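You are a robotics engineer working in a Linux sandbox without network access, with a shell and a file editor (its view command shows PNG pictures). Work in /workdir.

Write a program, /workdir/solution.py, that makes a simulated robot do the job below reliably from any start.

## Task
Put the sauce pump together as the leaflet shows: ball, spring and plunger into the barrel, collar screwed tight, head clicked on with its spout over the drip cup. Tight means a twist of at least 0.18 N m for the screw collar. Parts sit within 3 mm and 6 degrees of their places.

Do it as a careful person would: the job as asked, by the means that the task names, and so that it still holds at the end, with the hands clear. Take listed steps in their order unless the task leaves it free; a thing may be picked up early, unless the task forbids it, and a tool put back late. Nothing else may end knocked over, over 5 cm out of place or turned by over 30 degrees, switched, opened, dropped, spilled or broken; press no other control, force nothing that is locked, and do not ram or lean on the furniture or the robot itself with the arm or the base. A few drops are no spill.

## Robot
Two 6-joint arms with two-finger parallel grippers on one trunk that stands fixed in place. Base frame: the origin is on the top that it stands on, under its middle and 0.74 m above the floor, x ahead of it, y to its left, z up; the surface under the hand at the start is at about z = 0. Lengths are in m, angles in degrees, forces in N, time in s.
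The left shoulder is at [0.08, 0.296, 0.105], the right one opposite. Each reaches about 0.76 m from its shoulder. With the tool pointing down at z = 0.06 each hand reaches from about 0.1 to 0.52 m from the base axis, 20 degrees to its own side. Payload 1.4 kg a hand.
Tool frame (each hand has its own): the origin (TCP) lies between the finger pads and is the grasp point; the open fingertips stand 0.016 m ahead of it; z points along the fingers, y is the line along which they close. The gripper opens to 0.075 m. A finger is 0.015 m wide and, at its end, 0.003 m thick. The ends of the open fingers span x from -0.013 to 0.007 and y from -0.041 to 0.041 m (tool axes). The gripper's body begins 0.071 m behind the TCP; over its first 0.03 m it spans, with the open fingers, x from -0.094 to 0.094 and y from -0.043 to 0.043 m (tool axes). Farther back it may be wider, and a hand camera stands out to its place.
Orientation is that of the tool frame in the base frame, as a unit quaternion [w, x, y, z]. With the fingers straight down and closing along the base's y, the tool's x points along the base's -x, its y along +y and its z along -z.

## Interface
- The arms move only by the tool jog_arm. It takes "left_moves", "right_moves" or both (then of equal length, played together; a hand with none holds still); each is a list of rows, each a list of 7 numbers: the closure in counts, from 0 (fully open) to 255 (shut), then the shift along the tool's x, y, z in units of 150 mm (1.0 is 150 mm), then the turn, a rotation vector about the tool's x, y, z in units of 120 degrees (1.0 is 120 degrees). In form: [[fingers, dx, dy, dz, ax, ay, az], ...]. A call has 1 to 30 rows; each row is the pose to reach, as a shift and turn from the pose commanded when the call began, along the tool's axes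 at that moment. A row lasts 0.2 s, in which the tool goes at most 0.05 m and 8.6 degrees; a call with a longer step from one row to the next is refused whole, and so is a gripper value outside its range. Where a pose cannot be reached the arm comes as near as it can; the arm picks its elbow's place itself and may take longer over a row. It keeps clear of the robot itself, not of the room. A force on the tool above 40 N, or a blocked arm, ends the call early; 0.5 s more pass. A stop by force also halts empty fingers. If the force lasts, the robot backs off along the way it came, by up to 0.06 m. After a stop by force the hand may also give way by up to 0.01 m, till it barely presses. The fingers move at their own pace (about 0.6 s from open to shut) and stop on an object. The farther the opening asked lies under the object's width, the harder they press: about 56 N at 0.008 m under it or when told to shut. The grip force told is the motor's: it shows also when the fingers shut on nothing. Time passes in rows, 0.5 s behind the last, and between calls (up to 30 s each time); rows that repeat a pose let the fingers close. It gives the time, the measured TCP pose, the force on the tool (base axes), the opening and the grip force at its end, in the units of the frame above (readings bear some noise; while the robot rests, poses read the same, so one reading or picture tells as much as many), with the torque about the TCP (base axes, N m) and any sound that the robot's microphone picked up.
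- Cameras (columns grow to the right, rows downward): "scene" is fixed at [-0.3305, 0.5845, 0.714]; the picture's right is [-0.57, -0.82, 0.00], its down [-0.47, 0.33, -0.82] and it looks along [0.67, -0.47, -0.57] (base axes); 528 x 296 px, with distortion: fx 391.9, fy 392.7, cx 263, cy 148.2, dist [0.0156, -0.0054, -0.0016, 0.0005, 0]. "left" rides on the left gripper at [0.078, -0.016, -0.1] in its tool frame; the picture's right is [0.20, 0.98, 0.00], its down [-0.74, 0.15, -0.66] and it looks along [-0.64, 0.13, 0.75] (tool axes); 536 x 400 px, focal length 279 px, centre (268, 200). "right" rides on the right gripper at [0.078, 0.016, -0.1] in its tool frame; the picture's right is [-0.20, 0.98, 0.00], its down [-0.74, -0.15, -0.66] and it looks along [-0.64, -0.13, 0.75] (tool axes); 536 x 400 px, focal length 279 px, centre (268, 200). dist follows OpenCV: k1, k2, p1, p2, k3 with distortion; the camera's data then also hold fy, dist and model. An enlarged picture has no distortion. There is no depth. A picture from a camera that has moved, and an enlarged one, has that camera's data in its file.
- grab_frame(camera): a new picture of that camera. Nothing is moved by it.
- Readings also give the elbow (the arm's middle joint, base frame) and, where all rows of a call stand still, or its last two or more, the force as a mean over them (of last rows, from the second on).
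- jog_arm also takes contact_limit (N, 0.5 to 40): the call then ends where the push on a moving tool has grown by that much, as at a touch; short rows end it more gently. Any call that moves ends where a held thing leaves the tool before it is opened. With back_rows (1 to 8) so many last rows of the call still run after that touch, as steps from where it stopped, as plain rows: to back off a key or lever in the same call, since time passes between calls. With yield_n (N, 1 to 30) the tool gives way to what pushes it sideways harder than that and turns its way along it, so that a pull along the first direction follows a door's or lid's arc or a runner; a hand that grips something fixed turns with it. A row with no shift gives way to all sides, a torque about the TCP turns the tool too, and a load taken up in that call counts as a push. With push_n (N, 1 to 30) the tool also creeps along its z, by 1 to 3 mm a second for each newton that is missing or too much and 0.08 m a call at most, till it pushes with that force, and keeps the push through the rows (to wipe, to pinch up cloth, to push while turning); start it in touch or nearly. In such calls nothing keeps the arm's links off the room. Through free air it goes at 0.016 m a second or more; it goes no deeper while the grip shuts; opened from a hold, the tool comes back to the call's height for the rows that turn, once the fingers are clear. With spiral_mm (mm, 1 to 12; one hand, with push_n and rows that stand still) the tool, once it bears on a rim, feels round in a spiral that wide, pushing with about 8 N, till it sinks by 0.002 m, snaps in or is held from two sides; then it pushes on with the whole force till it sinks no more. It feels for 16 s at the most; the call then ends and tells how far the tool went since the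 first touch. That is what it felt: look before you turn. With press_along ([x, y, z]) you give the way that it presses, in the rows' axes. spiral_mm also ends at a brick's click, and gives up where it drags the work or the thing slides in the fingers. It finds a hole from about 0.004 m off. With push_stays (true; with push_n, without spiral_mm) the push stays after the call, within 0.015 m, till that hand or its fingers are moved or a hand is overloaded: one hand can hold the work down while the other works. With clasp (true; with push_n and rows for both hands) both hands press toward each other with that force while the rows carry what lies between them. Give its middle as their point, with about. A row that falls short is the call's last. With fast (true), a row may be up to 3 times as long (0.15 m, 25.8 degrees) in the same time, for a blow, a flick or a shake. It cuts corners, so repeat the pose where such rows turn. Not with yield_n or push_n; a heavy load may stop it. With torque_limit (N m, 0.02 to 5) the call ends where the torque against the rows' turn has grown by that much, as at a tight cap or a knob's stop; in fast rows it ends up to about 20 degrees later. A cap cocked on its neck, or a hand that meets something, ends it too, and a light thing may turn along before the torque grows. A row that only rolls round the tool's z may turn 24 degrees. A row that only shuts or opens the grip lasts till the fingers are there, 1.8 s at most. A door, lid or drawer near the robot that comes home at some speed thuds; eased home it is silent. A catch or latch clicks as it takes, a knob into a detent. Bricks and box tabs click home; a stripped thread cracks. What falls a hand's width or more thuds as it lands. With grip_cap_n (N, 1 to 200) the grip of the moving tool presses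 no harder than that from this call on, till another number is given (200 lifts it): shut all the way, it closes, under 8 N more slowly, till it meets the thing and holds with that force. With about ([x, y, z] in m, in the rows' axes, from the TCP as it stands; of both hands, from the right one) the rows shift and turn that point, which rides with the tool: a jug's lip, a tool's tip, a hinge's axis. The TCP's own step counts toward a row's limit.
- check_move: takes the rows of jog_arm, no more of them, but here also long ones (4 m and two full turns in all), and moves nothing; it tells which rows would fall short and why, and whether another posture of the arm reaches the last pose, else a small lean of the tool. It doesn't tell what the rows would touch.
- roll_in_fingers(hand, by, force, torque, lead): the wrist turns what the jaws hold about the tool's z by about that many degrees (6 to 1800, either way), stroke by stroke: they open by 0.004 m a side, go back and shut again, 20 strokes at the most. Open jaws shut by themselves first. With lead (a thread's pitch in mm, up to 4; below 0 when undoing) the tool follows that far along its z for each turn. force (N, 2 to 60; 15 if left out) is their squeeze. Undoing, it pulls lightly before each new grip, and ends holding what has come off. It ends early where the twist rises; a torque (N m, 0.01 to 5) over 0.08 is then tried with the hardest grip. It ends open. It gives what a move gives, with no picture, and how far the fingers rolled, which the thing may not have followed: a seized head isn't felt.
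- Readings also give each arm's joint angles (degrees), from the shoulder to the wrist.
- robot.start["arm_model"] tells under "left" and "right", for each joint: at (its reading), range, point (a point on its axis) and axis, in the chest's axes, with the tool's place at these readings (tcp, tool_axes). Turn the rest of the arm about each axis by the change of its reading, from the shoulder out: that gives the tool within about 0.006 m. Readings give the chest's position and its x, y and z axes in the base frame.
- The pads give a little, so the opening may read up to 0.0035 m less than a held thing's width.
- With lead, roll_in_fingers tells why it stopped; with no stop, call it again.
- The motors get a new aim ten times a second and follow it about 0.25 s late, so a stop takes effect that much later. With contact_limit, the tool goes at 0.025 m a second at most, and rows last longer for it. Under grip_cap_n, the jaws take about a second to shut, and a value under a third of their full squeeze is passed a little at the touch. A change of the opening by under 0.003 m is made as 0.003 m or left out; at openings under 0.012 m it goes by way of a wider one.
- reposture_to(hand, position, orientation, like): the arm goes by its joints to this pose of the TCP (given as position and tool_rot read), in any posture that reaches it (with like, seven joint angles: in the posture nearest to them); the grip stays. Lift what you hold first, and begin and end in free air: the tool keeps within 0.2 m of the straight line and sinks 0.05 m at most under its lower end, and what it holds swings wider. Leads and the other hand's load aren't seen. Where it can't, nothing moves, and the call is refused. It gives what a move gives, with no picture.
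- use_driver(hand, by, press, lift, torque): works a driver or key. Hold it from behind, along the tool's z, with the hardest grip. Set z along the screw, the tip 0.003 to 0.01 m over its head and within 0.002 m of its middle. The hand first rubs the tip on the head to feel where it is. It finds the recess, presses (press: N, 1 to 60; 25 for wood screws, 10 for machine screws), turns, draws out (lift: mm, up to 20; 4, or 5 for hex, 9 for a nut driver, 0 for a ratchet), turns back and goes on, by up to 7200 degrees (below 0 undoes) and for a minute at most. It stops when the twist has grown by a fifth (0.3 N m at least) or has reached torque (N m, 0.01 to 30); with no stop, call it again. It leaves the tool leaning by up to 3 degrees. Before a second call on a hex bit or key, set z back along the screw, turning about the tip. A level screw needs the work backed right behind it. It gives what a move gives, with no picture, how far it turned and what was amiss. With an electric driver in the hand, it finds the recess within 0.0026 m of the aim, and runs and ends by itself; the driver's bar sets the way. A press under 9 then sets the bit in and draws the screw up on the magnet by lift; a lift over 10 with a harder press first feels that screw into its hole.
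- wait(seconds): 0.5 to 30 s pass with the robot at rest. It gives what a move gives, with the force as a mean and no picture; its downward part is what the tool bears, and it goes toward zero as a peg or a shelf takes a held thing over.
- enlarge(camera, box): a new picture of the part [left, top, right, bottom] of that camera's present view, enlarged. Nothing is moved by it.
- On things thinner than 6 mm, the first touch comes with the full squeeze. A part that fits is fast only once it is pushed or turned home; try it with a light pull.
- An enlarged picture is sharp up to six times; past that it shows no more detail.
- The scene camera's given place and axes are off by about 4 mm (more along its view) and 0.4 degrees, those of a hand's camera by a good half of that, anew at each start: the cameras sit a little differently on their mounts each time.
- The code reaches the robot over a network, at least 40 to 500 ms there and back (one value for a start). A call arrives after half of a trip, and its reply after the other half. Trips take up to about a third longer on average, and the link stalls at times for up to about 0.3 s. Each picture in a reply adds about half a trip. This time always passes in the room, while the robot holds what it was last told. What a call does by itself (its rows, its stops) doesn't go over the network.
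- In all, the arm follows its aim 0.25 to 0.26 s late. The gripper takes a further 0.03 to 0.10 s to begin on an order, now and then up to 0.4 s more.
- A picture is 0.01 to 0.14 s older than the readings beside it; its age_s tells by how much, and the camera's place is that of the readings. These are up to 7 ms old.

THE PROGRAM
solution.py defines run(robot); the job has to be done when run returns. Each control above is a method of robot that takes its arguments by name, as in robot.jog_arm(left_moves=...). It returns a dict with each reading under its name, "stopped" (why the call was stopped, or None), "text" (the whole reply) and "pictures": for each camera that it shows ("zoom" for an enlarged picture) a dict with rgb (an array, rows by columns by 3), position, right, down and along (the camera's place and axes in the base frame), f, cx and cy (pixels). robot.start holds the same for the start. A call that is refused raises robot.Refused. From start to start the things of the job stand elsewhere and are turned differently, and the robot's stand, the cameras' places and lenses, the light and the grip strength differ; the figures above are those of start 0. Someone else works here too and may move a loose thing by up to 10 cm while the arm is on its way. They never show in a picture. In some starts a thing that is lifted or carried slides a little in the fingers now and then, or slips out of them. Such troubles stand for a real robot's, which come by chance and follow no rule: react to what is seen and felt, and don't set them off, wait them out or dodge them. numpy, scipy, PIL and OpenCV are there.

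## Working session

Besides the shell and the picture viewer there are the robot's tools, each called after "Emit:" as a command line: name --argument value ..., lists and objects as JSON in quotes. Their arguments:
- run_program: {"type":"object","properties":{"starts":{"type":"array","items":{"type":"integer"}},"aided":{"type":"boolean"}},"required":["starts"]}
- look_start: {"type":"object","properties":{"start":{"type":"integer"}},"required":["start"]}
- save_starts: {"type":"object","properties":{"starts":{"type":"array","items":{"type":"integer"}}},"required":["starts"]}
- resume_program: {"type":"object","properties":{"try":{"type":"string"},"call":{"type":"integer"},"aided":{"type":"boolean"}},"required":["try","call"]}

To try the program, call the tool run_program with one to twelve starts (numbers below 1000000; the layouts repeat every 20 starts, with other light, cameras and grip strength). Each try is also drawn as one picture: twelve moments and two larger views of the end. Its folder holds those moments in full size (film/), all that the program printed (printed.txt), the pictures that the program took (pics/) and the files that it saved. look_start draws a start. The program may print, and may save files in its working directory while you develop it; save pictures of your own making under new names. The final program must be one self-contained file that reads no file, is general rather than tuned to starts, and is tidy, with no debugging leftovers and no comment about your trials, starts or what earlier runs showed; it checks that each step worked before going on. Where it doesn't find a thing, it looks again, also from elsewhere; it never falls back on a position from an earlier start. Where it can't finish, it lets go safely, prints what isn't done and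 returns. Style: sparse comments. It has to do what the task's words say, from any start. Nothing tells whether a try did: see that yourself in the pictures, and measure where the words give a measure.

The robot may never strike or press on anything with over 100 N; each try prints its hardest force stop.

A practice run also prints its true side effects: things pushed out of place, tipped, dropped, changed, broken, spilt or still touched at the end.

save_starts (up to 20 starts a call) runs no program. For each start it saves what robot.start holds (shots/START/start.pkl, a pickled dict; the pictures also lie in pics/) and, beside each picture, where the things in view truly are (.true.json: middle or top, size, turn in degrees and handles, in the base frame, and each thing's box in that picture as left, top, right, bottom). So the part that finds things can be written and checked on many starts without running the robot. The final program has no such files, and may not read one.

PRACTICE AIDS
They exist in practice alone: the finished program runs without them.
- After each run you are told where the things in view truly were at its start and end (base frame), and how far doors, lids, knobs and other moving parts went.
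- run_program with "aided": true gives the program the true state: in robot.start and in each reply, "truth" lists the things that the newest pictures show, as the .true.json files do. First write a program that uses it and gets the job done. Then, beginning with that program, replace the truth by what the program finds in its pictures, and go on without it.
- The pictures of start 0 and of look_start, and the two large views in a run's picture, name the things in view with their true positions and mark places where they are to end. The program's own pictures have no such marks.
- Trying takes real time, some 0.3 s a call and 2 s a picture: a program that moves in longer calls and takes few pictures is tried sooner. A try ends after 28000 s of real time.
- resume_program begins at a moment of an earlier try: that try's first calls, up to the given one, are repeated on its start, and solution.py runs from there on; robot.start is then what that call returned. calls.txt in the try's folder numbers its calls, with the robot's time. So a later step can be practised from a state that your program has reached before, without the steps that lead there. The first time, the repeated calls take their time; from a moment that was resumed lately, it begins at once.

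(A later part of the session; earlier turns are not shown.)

Emit:
run_program --starts '[0,1,2]' --aided true

```text
start 0: the program ran to its end; ended at 310 s after 1500 calls; force stops 0; side effects: none; picture: runs/030_start0/film.png
truly, at the start (base frame, m): sauce pump jar middle [0.219, 0.043, 0.054], turned -82.0 degrees; square pump lid middle [0.259, 0.253, 0.026], turned -89.0 degrees; pump barrel middle [0.416, 0.245, 0.069], turned -85.0 degrees; valve ball middle [0.395, -0.14, 0.027], turned -90.0 degrees; pump spring middle [0.428, -0.012, 0.011], turned -10.0 degrees; pump plunger middle [0.366, 0.298, 0.078], turned -89.0 degrees; portion ring middle [0.413, -0.224, 0.015], turned -140.0 degrees; drip cup middle [0.243, -0.1, 0.024], turned -90.0 degrees; screw collar middle [0.32, -0.098, 0.027], turned -90.0 degrees; spout head middle [0.259, -0.214, 0.016], turned 140.0 degrees; left pump board middle [0.307, 0.254, 0.02], turned -89.0 degrees; sauce pump leaflet middle [0.567, 0.309, 0.133], turned -88.0 degrees; right pump board middle [0.315, -0.14, 0.016], turned -90.0 degrees; napkin middle [0.399, -0.529, 0.021], its own corners [[0.52, -0.515, 0.001], [0.462, -0.596, 0.001], [0.266, -0.547, 0.001], [0.421, -0.435, 0.015]], 26% lying open
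truly, at the end (base frame, m): sauce pump jar middle [0.219, 0.043, 0.054], turned -82.0 degrees; square pump lid middle [0.259, 0.253, 0.026], turned -89.0 degrees; pump barrel middle [0.416, 0.245, 0.069], turned -85.0 degrees; valve ball middle [0.395, -0.14, 0.027], turned -90.0 degrees; pump spring middle [0.428, -0.012, 0.011], turned -10.0 degrees; pump plunger middle [0.366, 0.298, 0.078], turned -89.0 degrees; portion ring middle [0.413, -0.224, 0.015], turned -140.0 degrees; drip cup middle [0.243, -0.1, 0.024], turned -90.0 degrees; screw collar middle [0.32, -0.098, 0.027], turned -90.0 degrees; spout head middle [0.259, -0.214, 0.016], turned 140.0 degrees; left pump board middle [0.307, 0.254, 0.02], turned -89.0 degrees; sauce pump leaflet middle [0.567, 0.309, 0.133], turned -88.0 degrees; right pump board middle [0.315, -0.14, 0.016], turned -90.0 degrees; napkin middle [0.399, -0.529, 0.021], its own corners [[0.52, -0.515, 0.001], [0.462, -0.596, 0.001], [0.266, -0.547, 0.001], [0.421, -0.435, 0.015]], 26% lying open
1500 580.990505695343

start 1: the program ran to its end; ended at 167 s after 1500 calls; force stops 0; side effects: none; picture: runs/030_start1/film.png
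truly, at the start (base frame, m): sauce pump jar middle [0.28, -0.059, 0.054], turned -97.0 degrees; square pump lid middle [0.195, 0.163, 0.026], turned -9.0 degrees; pump barrel middle [0.41, 0.295, 0.017], turned -171.0 degrees; valve ball middle [0.395, -0.25, 0.027], turned -95.0 degrees; pump spring middle [0.462, -0.239, 0.011], turned 80.0 degrees; pump plunger middle [0.36, 0.182, 0.078], turned -89.0 degrees; portion ring middle [0.422, -0.337, 0.012], turned 6.0 degrees; drip cup middle [0.197, -0.185, 0.022], turned -175.0 degrees; screw collar middle [0.312, -0.22, 0.027], turned 90.0 degrees; spout head middle [0.287, -0.286, 0.022], turned -95.0 degrees; right pump board middle [0.315, -0.243, 0.016], turned -95.0 degrees; left pump board middle [0.3, 0.139, 0.02], turned -89.0 degrees; sauce pump leaflet middle [0.585, 0.181, 0.133], turned -93.0 degrees; napkin middle [0.399, -0.629, 0.021], its own corners [[0.52, -0.615, 0.001], [0.462, -0.696, 0.001], [0.266, -0.647, 0.001], [0.421, -0.535, 0.015]], 26% lying open
truly, at the end (base frame, m): sauce pump jar middle [0.28, -0.059, 0.054], turned -97.0 degrees; square pump lid middle [0.195, 0.163, 0.026], turned -9.0 degrees; pump barrel middle [0.41, 0.295, 0.017], turned -171.0 degrees; valve ball middle [0.395, -0.25, 0.027], turned -95.0 degrees; pump spring middle [0.462, -0.239, 0.011], turned 80.0 degrees; pump plunger middle [0.36, 0.182, 0.078], turned -89.0 degrees; portion ring middle [0.422, -0.337, 0.012], turned 6.0 degrees; drip cup middle [0.197, -0.185, 0.022], turned -175.0 degrees; screw collar middle [0.312, -0.22, 0.027], turned 90.0 degrees; spout head middle [0.287, -0.286, 0.022], turned -95.0 degrees; right pump board middle [0.315, -0.243, 0.016], turned -95.0 degrees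; left pump board middle [0.3, 0.139, 0.02], turned -89.0 degrees; sauce pump leaflet middle [0.585, 0.181, 0.133], turned -93.0 degrees; napkin middle [0.399, -0.629, 0.021], its own corners [[0.52, -0.615, 0.001], [0.462, -0.696, 0.001], [0.266, -0.647, 0.001], [0.421, -0.535, 0.015]], 26% lying open
1500 433.27061700820923

start 2: the program ran to its end; ended at 120 s after 1500 calls; force stops 0; side effects: none; picture: runs/030_start2/film.png
truly, at the start (base frame, m): sauce pump jar middle [0.285, 0.071, 0.054], turned -90.0 degrees; square pump lid middle [0.222, 0.23, 0.026], turned -40.0 degrees; pump barrel middle [0.423, 0.273, 0.069], turned -81.0 degrees; valve ball middle [0.395, -0.14, 0.027], turned -90.0 degrees; pump spring middle [0.399, -0.177, 0.039], turned 73.0 degrees; pump plunger middle [0.375, 0.282, 0.078], turned -90.0 degrees; portion ring middle [0.217, -0.154, 0.015], turned -81.0 degrees; drip cup middle [0.392, -0.048, 0.022], turned 179.0 degrees; screw collar middle [0.32, -0.098, 0.027], turned -90.0 degrees; spout head middle [0.293, -0.212, 0.016], turned -150.0 degrees; left pump board middle [0.315, 0.24, 0.02], turned -90.0 degrees; right pump board middle [0.315, -0.14, 0.016], turned -90.0 degrees; sauce pump leaflet middle [0.583, 0.328, 0.133], turned -91.0 degrees; napkin middle [0.399, -0.529, 0.021], its own corners [[0.52, -0.515, 0.001], [0.462, -0.596, 0.001], [0.266, -0.547, 0.001], [0.421, -0.435, 0.015]], 26% lying open
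truly, at the end (base frame, m): sauce pump jar middle [0.285, 0.071, 0.054], turned -90.0 degrees; square pump lid middle [0.222, 0.23, 0.026], turned -40.0 degrees; pump barrel middle [0.423, 0.273, 0.069], turned -81.0 degrees; valve ball middle [0.395, -0.14, 0.027], turned -90.0 degrees; pump spring middle [0.399, -0.177, 0.039], turned 73.0 degrees; pump plunger middle [0.375, 0.282, 0.078], turned -90.0 degrees; portion ring middle [0.217, -0.154, 0.015], turned -81.0 degrees; drip cup middle [0.392, -0.048, 0.022], turned 179.0 degrees; screw collar middle [0.32, -0.098, 0.027], turned -90.0 degrees; spout head middle [0.293, -0.212, 0.016], turned -150.0 degrees; left pump board middle [0.315, 0.24, 0.02], turned -90.0 degrees; right pump board middle [0.315, -0.14, 0.016], turned -90.0 degrees; sauce pump leaflet middle [0.583, 0.328, 0.133], turned -91.0 degrees; napkin middle [0.399, -0.529, 0.021], its own corners [[0.52, -0.515, 0.001], [0.462, -0.596, 0.001], [0.266, -0.547, 0.001], [0.421, -0.435, 0.015]], 26% lying open
1500 384.48110604286194
```

```bash
cd /workdir && wc -l src/*.py && ls && cat src/f_arm.py
```

```text
   187 src/a_geom.py
   283 src/b_shapes.py
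   260 src/c_vision.py
   108 src/d_model.py
   300 src/e_scene.py
    87 src/f_arm.py
   189 src/g_plan.py
   224 src/h_bench.py
   278 src/i_job.py
   275 src/j_run.py
  2191 total
af.py
bak
base.py
build.py
dev.py
e1.py
e10.py
e2.py
e3.py
e4.py
e5.py
e6.py
e7.py
e8.py
e9.py
ed.py
fm.py
kin.py
lg.py
mont.py
mv.py
old
pf.py
pics
replay.py
runs
sheet.py
shots
solution.py
src
st.py
start0
tr.py
u1.py
u10.py
u11.py
u12.py
u13.py
u14.py
u15.py
u16.py
u17.py
u18.py
u19.py
u2.py
u20.py
u21.py
u22.py
u23.py
u24.py
u25.py
u26.py
u27.py
u28.py
u29.py
u3.py
u30.py
u31.py
u32.py
u33.py
u34.py
u35.py
u36.py
u37.py
u38.py
u39.py
u4.py
u40.py
u41.py
u42.py
u43.py
u44.py
u45.py
u46.py
u47.py
u48.py
u5.py
u6.py
u7.py
u8.py
u9.py
v
vis0.py
x1.py
x2.py
x3.py
x4.py
x5.py
x6.py
x7.py
x_dev.py
# ---------------------------------------------------------------- moving an arm

WIDEST = 0.075
STEERING = np.array([0.7, 0.7, 0.6, 0.35, 0.35, 0.35])


class Arm(ArmModel):
    """Moves one soft arm by joint steps, making up for the friction in its joints."""
    PLAY = np.array([0.2, 0.55, 0.55, 0.5, 0.2, 0.25]) * DEG
    STIFFNESS = np.array([80, 80, 80, 10, 10, 10.0])

    def __init__(self, robot, hand):
        super().__init__(hand, robot.start)
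        self.robot, self.opening = robot, WIDEST
        self.aim, self.trim = self.q.copy(), np.zeros(6)
        self.held, self.handling, self.grip = None, None, None

    def holding(self):
        return abs(self.width - self.handling.width) < 4.5 * MM

    def load(self):
        """The body that the hand holds, if any."""
        return [(shape_of(self.held), self.tool() @ self.grip)] if self.held else []

    def send(self, aims, **options):
        """Plays the commanded joint angles as rows."""
        closure = float(np.clip(255 * (1 - self.opening / WIDEST), 0, 255))
        poses, last = [], forward(self.hand, self.aim)
        for q in aims:
            poses += line(poses[-1] if poses else last, forward(self.hand, q), 0.045, 8 * DEG)
        for first in range(0, len(poses), 30):
            steps = [between(np.eye(4), inv(last) @ T) for T in poses[first:first + 30]]
            rows = [[closure, *(step / np.repeat([0.15, 120 * DEG], 3)).tolist()] for step in steps]
            self.reply = self.robot.jog_arm(**{self.hand + "_moves": rows}, **options)
            self.read(self.reply)
            last = poses[first + len(rows) - 1]
            if self.reply["stopped"]:
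                self.aim, self.trim = self.q.copy(), np.zeros(6)
                raise Setback(f"the {self.hand} arm was stopped: {self.reply['stopped']}")
        self.aim = aims[-1]

    def follow(self, path):
        """Goes through the joint angles in free air, leading each joint by its play."""
        if any(q is None for q in path):
            raise Setback(f"the {self.hand} arm cannot reach")
        aims, previous = [], self.q
        for q in path:
            self.trim = np.clip(self.trim + 3 * (q - previous), -self.PLAY, self.PLAY)
            aims.append(q + self.trim)
            previous = q
        self.send(aims)
        self.trim = np.clip(self.aim - self.q, -self.PLAY, self.PLAY)
        self.aim = self.q + self.trim

    def path_to(self, T, length=0.008):
        """Joint angles along the straight line to the true pose T."""
        self.refresh()
        path = [self.joints(P) for P in line(self.tool(), T, length, 4 * DEG)]
        if min(joint_room(q) for q in path) < 0:
            raise Setback(f"the {self.hand} arm cannot reach")
        return path

    def slide(self, T, length=0.008):
        self.follow(self.path_to(T, length))

    def step(self, T, point=(0, 0, 0), gains=STEERING):
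        """One short step of a steady motion. Returns what the point misses by, which also trims the next step."""
        self.send([self.path_to(T)[-1] + self.trim])
        tool = self.tool()
        miss = np.r_[apply(T, point) - apply(tool, point), between(tool, T)[3:]]
        self.trim += np.linalg.solve(jacobian(self.frames(self.q), apply(tool, point)), gains * miss)
        return miss[:3]

    def pressing(self, q, force, point):
        """The command under which the point of the hand presses straight down with this force at q."""
        links = self.frames(q)
        return q - force * jacobian(links, apply(links[-1], point))[2] / self.STIFFNESS

    def relax(self):
        self.trim = np.zeros(6)
        self.send([self.q.copy()] * 2)

    def fingers(self, opening, force=None):
        self.opening = min(opening, WIDEST)
        self.send([self.aim] * 2, **({"grip_cap_n": force} if force else {}))
```

```bash
cd /workdir && cat src/g_plan.py && cat u48.py
```

```text
# ---------------------------------------------------------------- planning

class Room:
    """How much room an arm has among the things."""

    def __init__(self, arm, loose, close, other_arm, floor):
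        """The fingers are meant to come near the close bodies and the table."""
        self.arm, self.loose, self.close, self.other_arm, self.floor = arm, loose, close, other_arm, floor
        self.trunk = [(link_shape(0), pose(p=SHOULDER[hand])) for hand in SIDE] + [(link_shape("mast"), np.eye(4))]
        self.loose += self.trunk

    def beside(self, shape, T):
        """The room that is left with one more close body."""
        room = copy.copy(self)
        room.close = self.close + [(shape, T)]
        return room

    def leeway(self, q):
        """How far the hand is from where the robot, going by its readings, holds it off itself."""
        links = frames(self.arm.hand, q)
        palm = apply(links[-1], palm_shape(SIDE[self.arm.hand]).skin)
        return gap(palm, self.trunk + link_bodies(links)[1:2], 0.039) - 0.009

    def margins(self, q, width, load=None):
        """The room toward each thing, the table and the robot itself."""
        links = self.arm.frames(q)
        hand = hand_bodies(self.arm.hand, links[-1], width)
        fingers = skin_of(hand[:2])
        tips = (fingers - links[-1][:3, 3]) @ links[-1][:3, 2] > -0.02
        bulk = np.vstack([fingers[~tips], skin_of(hand[2:] + link_bodies(links)[2:])])
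        fingers = fingers[tips]
        if load:
            fingers = np.vstack([fingers, apply(links[-1] @ load[1], load[0].skin)])
        near = np.r_[gaps(fingers, self.close), fingers[:, 2].min() - self.floor] + 6 * MM * bool(self.close)
        apart = gap(np.vstack([fingers, bulk]), self.other_arm, 0.045) - 0.015, self.leeway(q)
        return np.r_[near, apart, gaps(fingers, self.loose), gaps(bulk, self.loose + self.close), bulk[:, 2].min() - self.floor]

    def clearance(self, q, width, load=None):
        return self.margins(q, width, load).min()


def route(room, start, goal, width, load, rng):
    """Corners of a clear path in joint space."""
    arm = room.arm
    ends = [(arm.frames(q)[-1][:3, 3], room.margins(q, width, load)) for q in (start, goal)]
    ends = [(end, np.minimum(margins, max(margins.min(), 4 * MM)) - 1 * MM) for end, margins in ends]
    weights = np.array([0.4, 0.4, 0.35, 0.25, 0.2, 0.12])

    def spare(q):
        place = arm.frames(q)[-1][:3, 3]
        need = np.min([least + widening * norm(place - end) for end, least in ends], 0)
        return (room.margins(q, width, load) - np.minimum(need, 0.016)).min()

    def clear(a, b):
        length, gone = abs(b - a) @ weights + 1e-9, 0
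        while gone < length:
            left = spare(b + (a - b) * gone / length)
            if left < 0:
                return False
            gone += left + 0.008
        return True

    def toward_anywhere(tree):
        q = start + (goal - start) * rng.uniform(-0.1, 1.1) + rng.normal(size=6) * np.array([15, 20, 20, 25, 12, 20]) * DEG
        branch = min(tree, key=lambda b: abs(b[-1] - q) @ weights)
        return branch, branch[-1] + (q - branch[-1]) * min(1, 0.12 / (abs(q - branch[-1]) @ weights))

    def nudge(tree):
        branch = tree[int(len(tree) * rng.uniform() ** 0.5)]
        return branch, arm.joints(twisted(arm.frames(branch[-1])[-1], rng.normal(size=6) * spread(25, 12, 5, 12)))

    trees = [[[start]], [[goal]]]
    for attempt in range(2000):
        widening = 0.15 if attempt < 400 else 0.05
        smaller = attempt % 2 if attempt % 6 < 2 else int(len(trees[1]) < len(trees[0]))
        own, other = trees[smaller], trees[1 - smaller]
        branch, target = (nudge if rng.uniform() < 0.5 else toward_anywhere)(own) if attempt else (own[0], start)
        if attempt and joint_room(target) < 2 * DEG or not clear(branch[-1], target):
            continue
        own.append(branch + [target])
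        meeting = min(other, key=lambda b: abs(b[-1] - target) @ weights)
        if clear(target, meeting[-1]):
            path = (own[-1] + meeting[::-1])[::-1 if smaller else 1]
            corners = [path.pop(0)]
            while path:
                far = next(i for i in reversed(range(len(path))) if i == 0 or clear(corners[-1], path[i]))
                corners.append(path[far])
                del path[:far + 1]
            return corners
    raise Setback(f"no clear way for the {arm.hand} arm")


class Handling:
    """How a part is held: its width, the holds that may lie at the pad's point, and the squeeze.

    A hold is a frame on the axis of something round, or just a height on the part's own axis.
    """

    def __init__(self, width, holds, squeeze, pad=(-2, 0, 8), copies=24, length=None, spare=(22, 12)):
        self.width, self.pad, self.spare = (np.array(v) * MM for v in (width, pad, spare))
        self.holds = [hold if np.ndim(hold) else shift(0, 0, hold * MM) for hold in holds]
        self.squeeze, self.copies, self.period = squeeze, copies, 2 * np.pi / copies * (copies < 24)
        self.flips = [np.eye(4)] + ([pose(rx(np.pi), (0, 0, length * MM))] if length else [])

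    def grasp(self, azimuth, tilt, hold=0):
        return self.holds[hold] @ pose(pointing(azimuth, tilt)) @ pose(p=-self.pad)


HANDLING = {
    "lid": Handling(41, [26], 40, copies=4),
    "barrel": Handling(39, [115], 30),
    "ball": Handling(14, [7], 15, pad=(2.5, 0, 12.3), spare=(7,)),
    "spring": Handling(22, [48, 40], 12, length=60),
    "plunger": Handling(12, [70, 85], 25),
    "collar": Handling(52, [26, 30], 40),
    "ring": Handling(26, [10], 15, pad=(0, 0, 10), length=12),
    "head": Handling(38, [21], 50, copies=1),
    "cup": Handling(52, [21], 12),
}
BY_THE_SPOUT = Handling(9, [pose(rx(side * 90 * DEG), (0, -0.036 - 0.008 * (side < 0), 0.019)) for side in (1, -1)], 40,
                        pad=(0, 0, 10), copies=1, spare=(14, 9))
TILTS = np.array([5, 12, 20, 26, 32, 38, 45, 52, 60, 70, 80, 90, 98]) * DEG
STANDOFF = 0.035


def rate(room, stops):
    """The cost of going through the stops (tool pose, opening), or None if it cannot be done."""
    path = [room.arm.joints(T) for T, _ in stops]
    spare = min(joint_room(q) for q in path)
    if spare < 2.5 * DEG:
        return None
    clearance = 0.014
    for q, (_, width) in zip(path, stops):
        clearance = min(clearance, room.clearance(q, width))
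        if clearance < 3.5 * MM:
            return None
    return 3 * DEG / min(spare, 15 * DEG) + 5 * MM / clearance + 0.3 * abs(path[0][4]) + 0.15 * abs(path[0][5])


class Move:
    """A way to take a part from where it is to a goal."""

    def __init__(self, cost, arm, handling, start, take, goal, put, opening, lift):
        self.cost, self.arm, self.handling, self.opening, self.lift = cost, arm, handling, opening, lift
        self.start, self.take, self.goal, self.put = start, take, goal, put


def ways_to_take(handling, start, tilt, hold, room, lift):
    """Maps the step of the azimuth to the cost and the opening."""
    found = {}
    for k in range(24):
        tool = start @ handling.grasp(k * 15 * DEG, tilt, hold)
        for extra in handling.spare:
            opening = min(handling.width + extra, WIDEST)
            stops = [(drawn(tool, h), width) for h in (0, 0.015) for width in (opening, handling.width)]
            cost = rate(room, stops + [(drawn(tool, lift), opening)])
            if cost is not None:
                found[k] = cost + 8 * MM / extra, opening
                break
    return found


def ways_to_put(handling, goal, tilt, hold, room, travel, steps):
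    found = {}
    for k in steps:
        tool = goal @ handling.grasp(k * 15 * DEG, tilt, hold)
        cost = rate(room, [(tool, handling.width + 0.01)] + [(raised(tool, h * travel), handling.width) for h in (0.5, 1)])
        if cost is not None:
            found[k] = cost
    return found


def plan_move(room, shape, handling, start, goal, lift, travel):
    """The cheapest grasp that serves at both ends, or None."""
    stride, taking, best = 24 // handling.copies, room.beside(shape, start), None
    for tilt, hold, flip in itertools.product(TILTS, range(len(handling.holds)), handling.flips):
        toll = 0.8 * tilt + 0.2 * hold
        if best and toll + 1.4 > best.cost:
            break
        takes = ways_to_take(handling, start @ flip, tilt, hold, taking, lift)
        steps = {(k + turn) % 24 for k in takes for turn in range(0, 24, stride)}
        puts = ways_to_put(handling, goal, tilt, hold, room, travel, steps)
        for (k, (cost, opening)), (j, more) in itertools.product(takes.items(), puts.items()):
            if (j - k) % stride == 0 and (not best or cost + more + toll < best.cost):
                take, put = (handling.grasp(i * 15 * DEG, tilt, hold) for i in (k, j))
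                best = Move(cost + more + toll, room.arm, handling, start @ flip, take, goal, put, opening, lift)
    return best


from dev import *
def selfgaps(h,q):
    L=frames(h,q); palm=apply(L[-1],palm_shape(SIDE[h]).skin); base=[(link_shape(0),pose(p=SHOULDER[h]))]; mast=[(link_shape('mast'),np.eye(4))]; B=link_bodies(L)
    w=skin_of(B[3:4]); f=skin_of(B[2:3])
    return np.array([gap(palm,base,.06),gap(palm,mast,.06),gap(palm,B[1:2],.06),gap(w,base,.06),gap(w,mast,.06),gap(w,B[1:2],.06),gap(f,base,.06),gap(f,mast,.06)])*1000
if __name__=='__main__':
  rows=[]
  for d in sorted(glob.glob('runs/02[2-8]_*')):
    try: log=pickle.load(open(d+'/log.pkl','rb'))
    except Exception: continue
    last=-9
    for i,(n,a,r) in enumerate(log):
        if n=='jog_arm' and 'aim' in a and 'left_position' in r and not r['stopped']:
            h='left' if 'left_moves' in a else 'right'
            w,x,y,z=r[h+'_tool_rot']; T=pose(Rotation.from_quat([x,y,z,w]).as_matrix(),r[h+'_position']); q=joints_for(h,T)
            if q is None: continue
            D=np.degrees(a['aim']-q); F=norm(r[h+'_wrist_force']); e=between(T,forward(h,a['aim']))
            rows.append((abs(D).max(),F,norm(e[:3])*1000,norm(e[3:])/DEG,len(a[h+'_moves'])))
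            if abs(D).max()>3.5 and F<5:
                if i>last+8: print(d[5:],i,h[0],len(a[h+'_moves']),'q',np.degrees(q).round().astype(int),'D',D.round().astype(int),'F%.0f'%F,selfgaps(h,q).round().astype(int))
                last=i
  rows=np.array(rows); free=rows[rows[:,1]<5]
  print(len(rows),np.percentile(free[:,[0,2,3]],[50,90,99,99.5],axis=0))
```

```bash
cd /workdir && cat src/a_geom.py src/b_shapes.py
```

```text
"""Puts the sauce pump together, guided by the two hand cameras.

Edge models of the parts are fitted to the pictures; the same fit calibrates the arms.
Lengths are in metres and angles in radians, except that shapes are drawn up in millimetres.
"""
import copy
import gc
import itertools
from collections import defaultdict
from functools import lru_cache, partial

import cv2
import numpy as np
from numpy.linalg import inv, norm
from scipy.spatial import ConvexHull
from scipy.spatial.transform import Rotation

MM = 0.001
DEG = np.pi / 180
UP = np.array([0.0, 0.0, 1.0])


class Setback(Exception):
    """A step that did not work out."""


# ---------------------------------------------------------------- geometry

def unit(v):
    return v / (norm(v, axis=-1, keepdims=True) + 1e-12)


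def rot(vector):
    return Rotation.from_rotvec(np.array(vector, float)).as_matrix()


def rx(a):
    c, s = np.cos(a), np.sin(a)
    return np.array([[1, 0, 0], [0, c, -s], [0, s, c]])


def ry(a):
    c, s = np.cos(a), np.sin(a)
    return np.array([[c, 0, s], [0, 1, 0], [-s, 0, c]])


def rz(a):
    c, s = np.cos(a), np.sin(a)
    return np.array([[c, -s, 0], [s, c, 0], [0, 0, 1]])


def pose(R=np.eye(3), p=(0, 0, 0)):
    T = np.zeros(np.shape(R)[:-2] + (4, 4))
    T[..., :3, :3], T[..., :3, 3], T[..., 3, 3] = R, p, 1
    return T


def shift(*p):
    return pose(p=p)


def apply(T, points):
    return np.asarray(points) @ T[:3, :3].T + T[:3, 3]


def twisted(T, step):
    """T shifted by step[:3] and turned about its own origin by step[3:], both in base axes."""
    return pose(rot(step[..., 3:]) @ T[..., :3, :3], T[..., :3, 3] + step[..., :3])


def between(A, B):
    """The step for which twisted(A, step) is B."""
    return np.r_[B[:3, 3] - A[:3, 3], Rotation.from_matrix(B[:3, :3] @ A[:3, :3].T).as_rotvec()]


def about(point, R):
    return pose(R, point - R @ point)


def spread(level, height, tilt, yaw):
    """Standard deviations of a step, from millimetres and degrees."""
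    return np.array([level * MM, level * MM, height * MM, tilt * DEG, tilt * DEG, yaw * DEG])


def swing(a, b):
    """The smallest rotation that takes direction a to direction b."""
    axis = np.cross(a, b)
    return rot(unit(axis) * np.arctan2(norm(axis), np.dot(a, b)))


def lean(T):
    return np.arccos(np.clip(T[2, 2], -1, 1))


def heading(v):
    return np.arctan2(v[1], v[0])


def wrap(angle, period=2 * np.pi):
    return (angle + period / 2) % period - period / 2


def raised(T, height):
    return shift(0, 0, height) @ T


def drawn(tool, distance):
    """The tool moved upward in the plane of its fingers."""
    return shift(*distance * unit(UP - tool[2, 1] * tool[:3, 1])) @ tool


def turned_like(T, other, period=0):
    """T turned about its own axis, by whole periods if any, so as to be most like the other pose."""
    M = T[:3, :3].T @ other[:3, :3]
    angle = np.arctan2(M[1, 0] - M[0, 1], M[0, 0] + M[1, 1])
    return T @ pose(rz(angle - wrap(angle, period) if period else angle))


def line(A, B, length=0.02, angle=6 * DEG):
    step = between(A, B)
    n = int(max(1, np.ceil(norm(step[:3]) / length), np.ceil(norm(step[3:]) / angle)))
    return [twisted(A, step * i / n) for i in range(1, n + 1)]


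# ---------------------------------------------------------------- kinematics

SIDE = {"left": 1, "right": -1}
SHOULDER = {hand: np.array([0.06, 0.3 * side, 0.105]) for hand, side in SIDE.items()}
LOWEST = np.array([-148, -88, -55, -88, -88, -118]) * DEG
HIGHEST = np.array([173, 118, 85, 88, 88, 118]) * DEG
LINKS = [(rz, 2, (0, 0, 0)), (ry, 1, (0.02, 0, 0)), (ry, 1, (0, 0, 0.264)),
         (ry, 1, (0.245, 0, 0.06)), (rz, 2, (0.074, 0, 0)), (rx, 0, (0, 0, 0))]
MASSES = [(0, (0, 0, 0)), (1.4, (0, 0, 0.13)), (1.0, (0.12, 0, 0.05)),
          (0.45, (0.06, 0, 0)), (0.4, (0.03, 0, 0)), (0.7, (0.08, 0, 0))]
TOOL = pose(ry(90 * DEG), (0.1663, 0, -0.044))


def frames(hand, q):
    """The frames of the six links and of the tool."""
    T, found = pose(p=SHOULDER[hand]), []
    for (turn, _, offset), angle in zip(LINKS, q):
        T = T @ pose(turn(angle), offset)
        found.append(T)
    return found + [T @ TOOL]


def forward(hand, q):
    return frames(hand, q)[-1]


def joints_for(hand, T):
    """The joint angles that reach the tool pose T, or None."""
    R = T[:3, :3] @ TOOL[:3, :3].T
    wrist = T[:3, 3] - R @ TOOL[:3, 3] - SHOULDER[hand]
    M = rz(-heading(wrist)) @ R
    pitch = np.arctan2(-M[2, 0], M[0, 0])
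    out = np.hypot(*wrist[:2]) - 0.02 - 0.074 * np.cos(pitch)
    up = wrist[2] + 0.074 * np.sin(pitch)
    a, b, d = 0.264, np.hypot(0.245, 0.06), np.hypot(out, up)
    if not a - b < d < a + b:
        return None
    shoulder = np.arctan2(out, up) - np.arccos((a * a + d * d - b * b) / (2 * a * d))
    elbow = np.pi - np.arccos((a * a + b * b - d * d) / (2 * a * b)) - np.arctan2(0.245, 0.06)
    return np.array([heading(wrist), shoulder, elbow, pitch - shoulder - elbow,
                     np.arcsin(np.clip(M[1, 0], -1, 1)), np.arctan2(-M[1, 2], M[1, 1])])


def joint_room(q):
    return -1 if q is None else min((q - LOWEST).min(), (HIGHEST - q).min())


def jacobian(links, point):
    """The step of a point on the hand for a turn of each joint."""
    axes = np.array([T[:3, axis] for T, (_, axis, _) in zip(links, LINKS)])
    return np.r_[np.cross(axes, point - np.array(links)[:6, :3, 3]).T, axes.T]


def gravity_torques(links):
    return sum(9.81 * mass * jacobian(links, apply(links[i], centre))[2] * (np.arange(6) <= i)
               for i, (mass, centre) in enumerate(MASSES))


def pointing(azimuth, tilt):
    """Fingers down, then swung by tilt toward the azimuth; they close level."""
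    return rz(azimuth) @ ry(np.pi - tilt)


# ---------------------------------------------------------------- shapes

class Solid:
    """A convex body."""

    def __init__(self, corners, opaque):
        hull = ConvexHull(corners)
        self.corners, self.faces, self.opaque = corners[hull.vertices], corners[hull.simplices], opaque
        self.planes = np.unique(hull.equations.round(6), axis=0)
        self.middle = (corners.min(0) + corners.max(0)) / 2
        self.radius = norm(corners - self.middle, axis=1).max()

    def distance(self, points):
        return (points @ self.planes[:, :3].T + self.planes[:, 3]).max(1)

    def hides(self, eye, rays, margin):
        slope = rays @ self.planes[:, :3].T + 1e-12
        t = (margin - self.planes[:, :3] @ eye - self.planes[:, 3]) / slope
        return np.where(slope < 0, t, 0).max(1, initial=0) < np.where(slope > 0, t, 1).min(1, initial=1)

    def surface(self, spacing):
        points = [self.corners]
        for face in self.faces:
            n = int(norm(face - np.roll(face, 1, 0), axis=1).max() / spacing * 2) + 1
            points.append(np.array([(i, j, n - i - j) for i in range(n + 1) for j in range(n + 1 - i)]) @ face / n)
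        points = np.vstack(points)
        _, first = np.unique((points / spacing).round(), axis=0, return_index=True)
        return points[first]


def circle(radius, z, count=24, at=(0, 0)):
    a = np.arange(count) * 2 * np.pi / count
    return np.c_[at[0] + radius * np.cos(a), at[1] + radius * np.sin(a), np.full(count, z)]


class Shape:
    """Edges to look for, coloured spots and convex solids.

    An edge sample holds a point, a direction, a radius (for the outline of something round)
    and whether it can be expected to show from any side.
    """
    SPACING = 1.0

    def __init__(self, colour=None):
        self.edges, self.solids, self.colour = np.zeros((0, 8)), [], colour
        self.spots = np.zeros((0, 3))

    def curve(self, points, radius=0, plain=True):
        points = np.array(points, float)
        run = np.r_[0, np.cumsum(norm(np.diff(points, axis=0), axis=1))]
        at = np.linspace(0, run[-1], int(run[-1] / self.SPACING) + 2)
        points = np.stack([np.interp(at, run, c) for c in points.T], 1) * MM
        for r in {radius, -radius}:
            tail = np.tile([r * MM, plain], (len(at) - 1, 1))
            samples = np.c_[(points[1:] + points[:-1]) / 2, unit(np.diff(points, axis=0)), tail]
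            self.edges = np.vstack([self.edges, samples])
        return self

    def loop(self, points, plain=True):
        return self.curve([*points, points[0]], 0, plain)

    def ring(self, radius, z, at=(0, 0), plain=True):
        return self.loop(circle(radius, z, 96, at), plain)

    def rectangle(self, x, y, z, plain=True):
        return self.loop([(x[0], y[0], z), (x[1], y[0], z), (x[1], y[1], z), (x[0], y[1], z)], plain)

    def solid(self, corners, opaque=True):
        self.solids.append(Solid(np.array(corners, float) * MM, opaque))
        return self

    def block(self, x, y, z, opaque=True):
        return self.solid(list(itertools.product(x, y, z)), opaque)

    def bar(self, a, b, radius, opaque=True, sides=24):
        rim = circle(radius, 0, sides) @ swing(UP, unit(np.subtract(b, a) + 1e-6)).T
        return self.solid(np.vstack([rim + a, rim + b]), opaque)

    def box(self, x, y, z):
        for corner in itertools.product(x, y):
            self.curve([(*corner, z[0]), (*corner, z[1])], plain=False)
        return self.rectangle(x, y, z[1]).rectangle(x, y, z[0], plain=False).block(x, y, z)

    def rod(self, a, b, radius, opaque=True):
        return self.curve([a, b], radius).bar(a, b, radius, opaque)

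    def drum(self, radius, z, at=(0, 0), bevel=0, opaque=True):
        self.curve([(*at, z[0]), (*at, z[1] - bevel)], radius).ring(radius, z[0], at, plain=False)
        for drop in (0, bevel) if bevel > 2 else (bevel / 3,):
            self.ring(radius - bevel + drop, z[1] - drop, at)
        levels = [(radius, z[0]), (radius, z[1] - bevel), (radius - bevel, z[1])]
        return self.solid(np.vstack([circle(r, h, at=at) for r, h in levels]), opaque)

    def paint(self, points):
        self.spots = np.vstack([self.spots, np.array(points) * MM])
        return self

    def finish(self, spacing=4):
        self.edges = self.edges[np.argsort(np.arange(len(self.edges)) * 0.618034 % 1)]
        self.plain = self.edges[self.edges[:, 7] > 0].astype(np.float32)
        self.corners = np.vstack([s.corners for s in self.solids])
        self.skin = np.vstack([s.surface(spacing * MM) for s in self.solids])
        self.middle = (self.corners.min(0) + self.corners.max(0)) / 2
        self.radius = norm(self.corners - self.middle, axis=1).max()
        return self


def board_shape():
    grid = list(itertools.product((-75, -25, 25, 75), (-105, -35, 35, 105), (9,)))
    return Shape("wood").box((-85, 85), (-115, 115), (0, 9)).paint(grid)


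def jar_shape():
    half = (-55.5, 55.5)
    jar = Shape("dark").box((-61.7, 61.7), (-137.4, 61.1), (0, 11.7)).ring(23, 11.7, (0, -101.3))
    jar.rectangle(half, half, 108).rectangle(half, half, 100, plain=False).block(half, half, (11.7, 108), False)
    return jar.paint(list(itertools.product((-50, 0, 50), (-128, -70, -30, 40), (11.7,))))


def lid_shape():
    lid = Shape("dark").box((-56.8, 56.8), (-56.8, 56.8), (8, 11.9)).block((-50, 50), (-50, 50), (0, 8))
    lid.rectangle((-50, 50), (-50, 50), 0, plain=False).drum(20.9, (12, 34), bevel=1.4).ring(17, 34)
    return lid.paint(list(itertools.product((-48, -20, 20, 48), (-48, -20, 20, 48), (12,))))


def barrel_shape():
    barrel = Shape("clear").rod((0, 0, 3), (0, 0, 105), 15, opaque=False).bar((0, 0, 0), (0, 0, 3), 13, opaque=False)
    barrel.ring(13, 0, plain=False).drum(19.3, (105, 119), bevel=1).ring(13.5, 119)
    return barrel.paint([(0, 0, z) for z in range(8, 100, 8)])


def spring_shape():
    height = np.linspace(2.5, 57.5, 400)
    angle = 2 * np.pi * (height - 30) / 6.05
    spring = Shape("busy").curve(np.c_[10 * np.cos(angle), 10 * np.sin(angle), height], 0.85)
    for z in (0.9, 59.1):
        spring.curve(circle(10, z, 48)[np.arange(49) % 48], 0.85)
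    spring.bar((0, 0, 0), (0, 0, 60), 11, opaque=False)
    return spring.paint([(0, 0, z) for z in range(4, 60, 4)])


def ball_shape():
    ball = Shape()
    for a in np.arange(12) * 15 * DEG:
        for axis in np.eye(3):
            d = rot(axis * a) @ np.roll(axis, 1) * 0.1
            ball.curve([(0, 0, 7) - d, (0, 0, 7) + d], 7)
    return ball.solid(np.vstack([circle(6.9 * np.sin(a), 7 + 6.9 * np.cos(a), 12) for a in np.arange(7) * 30 * DEG]))


def head_shape():
    head = Shape("orange").drum(15.7, (0, 17.5)).drum(18.9, (17.5, 27.4), bevel=2.1)
    spout = [(0, -19, 19.3), (0, -92, 18.8)]
    head.rod(*spout, 4.5).curve(spout, 4.5).rod((0, -102, 12), (0, -102, 3), 4.5)
    return head.bar((0, -92, 18.8), (0, -102, 12), 4.5).paint(np.vstack([circle(13, 27, 10), circle(4, 27, 3)]))


def cup_shape():
    cup = Shape().drum(22, (1.6, 9.7)).drum(25.6, (13.3, 30.5)).ring(24.5, 30.5, plain=False)
    return cup.solid(np.vstack([circle(22, 9.7), circle(25.6, 13.3)])).solid(np.vstack([circle(20.4, 0), circle(22, 1.6)]))


def leaflet_shape():
    face = [(-210, 0, 0), (210, 0, 0), (210, 134, 265), (-210, 134, 265)]
    spots = [(x, z * 134 / 265, z) for x in (-203, 203) for z in range(10, 260, 30)] + [(x, 3, 6) for x in range(-180, 200, 30)]
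    return Shape("paper").loop(face).solid(face + [(-210, 193, 0), (210, 193, 0)]).paint(spots)


@lru_cache(None)
def shape_of(name):
    return {
        "left board": lambda: board_shape().box((-75, 75), (35.5, 85.5), (9, 39))
        .ring(16, 39, (42, 60.5)).ring(12.4, 39, (-42, 60.5)),
        "right board": lambda: board_shape().box((-11.8, 11.8), (68.2, 91.8), (9, 21.3))
        .drum(7, (9, 31), (-48, 80), bevel=2),
        "leaflet": leaflet_shape,
        "jar": jar_shape,
        "lid": lid_shape,
        "barrel": barrel_shape,
        "ball": ball_shape,
        "spring": spring_shape,
        "plunger": lambda: Shape("blue").drum(9.5, (0, 21)).drum(11.3, (2, 7.7)).drum(11.3, (21.2, 29.2))
        .drum(6, (29, 99)).drum(4.5, (99, 113), bevel=2).paint(circle(9, 29, 8)),
        "collar": lambda: Shape("teal").drum(25.8, (0, 36), bevel=2.8).ring(6.7, 36).paint(circle(17, 36, 12)),
        "ring": lambda: Shape("red").drum(12.9, (0, 12)).ring(6.5, 12).paint(circle(10, 12, 12)),
        "head": head_shape,
        "cup": cup_shape,
        "berth of the spout": lambda: Shape().block((-12, 12), (-114, -19), (7, 31)).block((-12, 12), (-114, -90), (-4, 7)),
    }[name]().finish(10 if name in ("left board", "right board", "leaflet", "jar") else 4)


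# The camera's side of a finger and its slanted far side; y counts outward from the pad.
FINGER_EDGE = np.array([(7.7, 22.7, -53.2), (7.9, 6.3, -14.4), (7.8, 1.4, 12.9)])
FINGER_BACK = np.array([(2.5, -0.4, 13.8), (-3.3, -0.7, 12.5), (-15.8, -0.7, -1.5),
                        (-30, 0, -17.7), (-47.5, 1, -37.7)])


@lru_cache(None)
def finger_shape(side):
    tip = [(7, 0, 16), (7, 3, 16), (-4, 0, 16), (-4, 3, 16), (-14, 0, 3), (-14, 3, 3),
           (8, 0, -14), (8, 6.5, -14), (-27, 0, -14), (-27, 5, -14)]
    root = tip[6:] + [(8, 0, -60), (8, 23, -60), (8, 23, -53), (-68, 0, -60), (-68, 14, -60), (-30, 23, -60)]
    flip = np.array([1, side, 1])
    finger = Shape().solid(tip * flip).solid(root * flip).curve(FINGER_EDGE * flip).curve(FINGER_BACK * flip)
    if side < 0:
        finger.block((-30, 8), (-26, 37), (-69, -60)).block((-94, -30), (-26, 0), (-69, -60))
    else:
        finger.block((-30, 8), (0, 26), (-69, -60)).block((-94, -30), (-37, 26), (-69, -60))
    return finger.finish(5)


@lru_cache(None)
def palm_shape(side):
    palm = Shape().block((-94, 8), (-45, 45), (-100, -69)).bar((-44, 0, -100), (-44, 0, -166), 33, sides=12)
    camera = np.array(list(itertools.product((-18, 18), (-18, 18), (-26, 2)))) @ ry(-41 * DEG).T
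    palm.solid(camera + (78.4, -16.2 * side, -100.5), opaque=False)
    return palm.bar((-14, 0, -128), (80, -16 * side, -122), 14, opaque=False, sides=8).finish(10)


@lru_cache(None)
def link_shape(index):
    bars = {0: [((0, 0, -105), (0, 0, 35), 56)],
            1: [((0, 0, 0), (0, 0, 264), 32), ((0, -42, 264), (0, 42, 264), 36)],
            2: [((0, 0, 0), (45, 0, 60), 32), ((45, 0, 60), (245, 0, 60), 28), ((245, -42, 60), (245, 42, 60), 34)],
            3: [((0, 0, 0), (74, 0, 0), 34), ((74, 0, -35), (74, 0, 75), 34)],
            "mast": [((-10, 0, 0), (-10, 0, 60), 48), ((-10, 0, 60), (-60, 0, 600), 25)]}[index]
    link = Shape()
    for a, b, radius in bars:
        link.bar(a, b, radius, sides=10)
    return link.finish(20)


def hand_bodies(hand, tool, width):
    fingers = [(finger_shape(side), tool @ shift(0, side * width / 2, 0)) for side in (1, -1)]
    return fingers + [(palm_shape(SIDE[hand]), tool)]


def link_bodies(links):
    return [(link_shape(i), T) for i, T in enumerate(links[:4])]


def skin_of(bodies):
    return np.vstack([apply(T, shape.skin) for shape, T in bodies])


def hidden(eye, points, bodies, margin):
    """Which of the points lie behind one of the (shape, pose) bodies."""
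    result = np.zeros(len(points), bool)
    for shape, T in bodies:
        back = inv(T)
        origin = apply(back, eye)
        rays = (points - eye) @ T[:3, :3]
        lengths = norm(rays, axis=1) + 1e-9
        for solid in shape.solids:
            if solid.opaque:
                offset = solid.middle - origin
                along = np.clip(rays @ offset / lengths, 0, lengths)
                near = offset @ offset - 2 * along * (rays @ offset) / lengths + along ** 2 < (solid.radius + 0.003) ** 2
                near &= ~result
                result[near] = solid.hides(origin, rays[near], margin)
    return result


def gaps(points, bodies, far=0.03):
    """The least distance from the points to each of the bodies, up to far."""
    least = np.full(len(bodies), far)
    low, high = points.min(0), points.max(0)
    for i, (shape, T) in enumerate(bodies):
        middle = apply(T, shape.middle)
        if norm(np.maximum(0, np.maximum(low - middle, middle - high))) < shape.radius + far:
            local = (points - T[:3, 3]) @ T[:3, :3]
            squares = (local * local).sum(1)
            for solid in shape.solids:
                near = squares - 2 * local @ solid.middle < (solid.radius + far) ** 2 - solid.middle @ solid.middle
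                if near.any():
                    least[i] = min(least[i], solid.distance(local[near]).min())
    return least


def gap(points, bodies, far=0.03):
    return gaps(points, bodies, far).min(initial=far)
```

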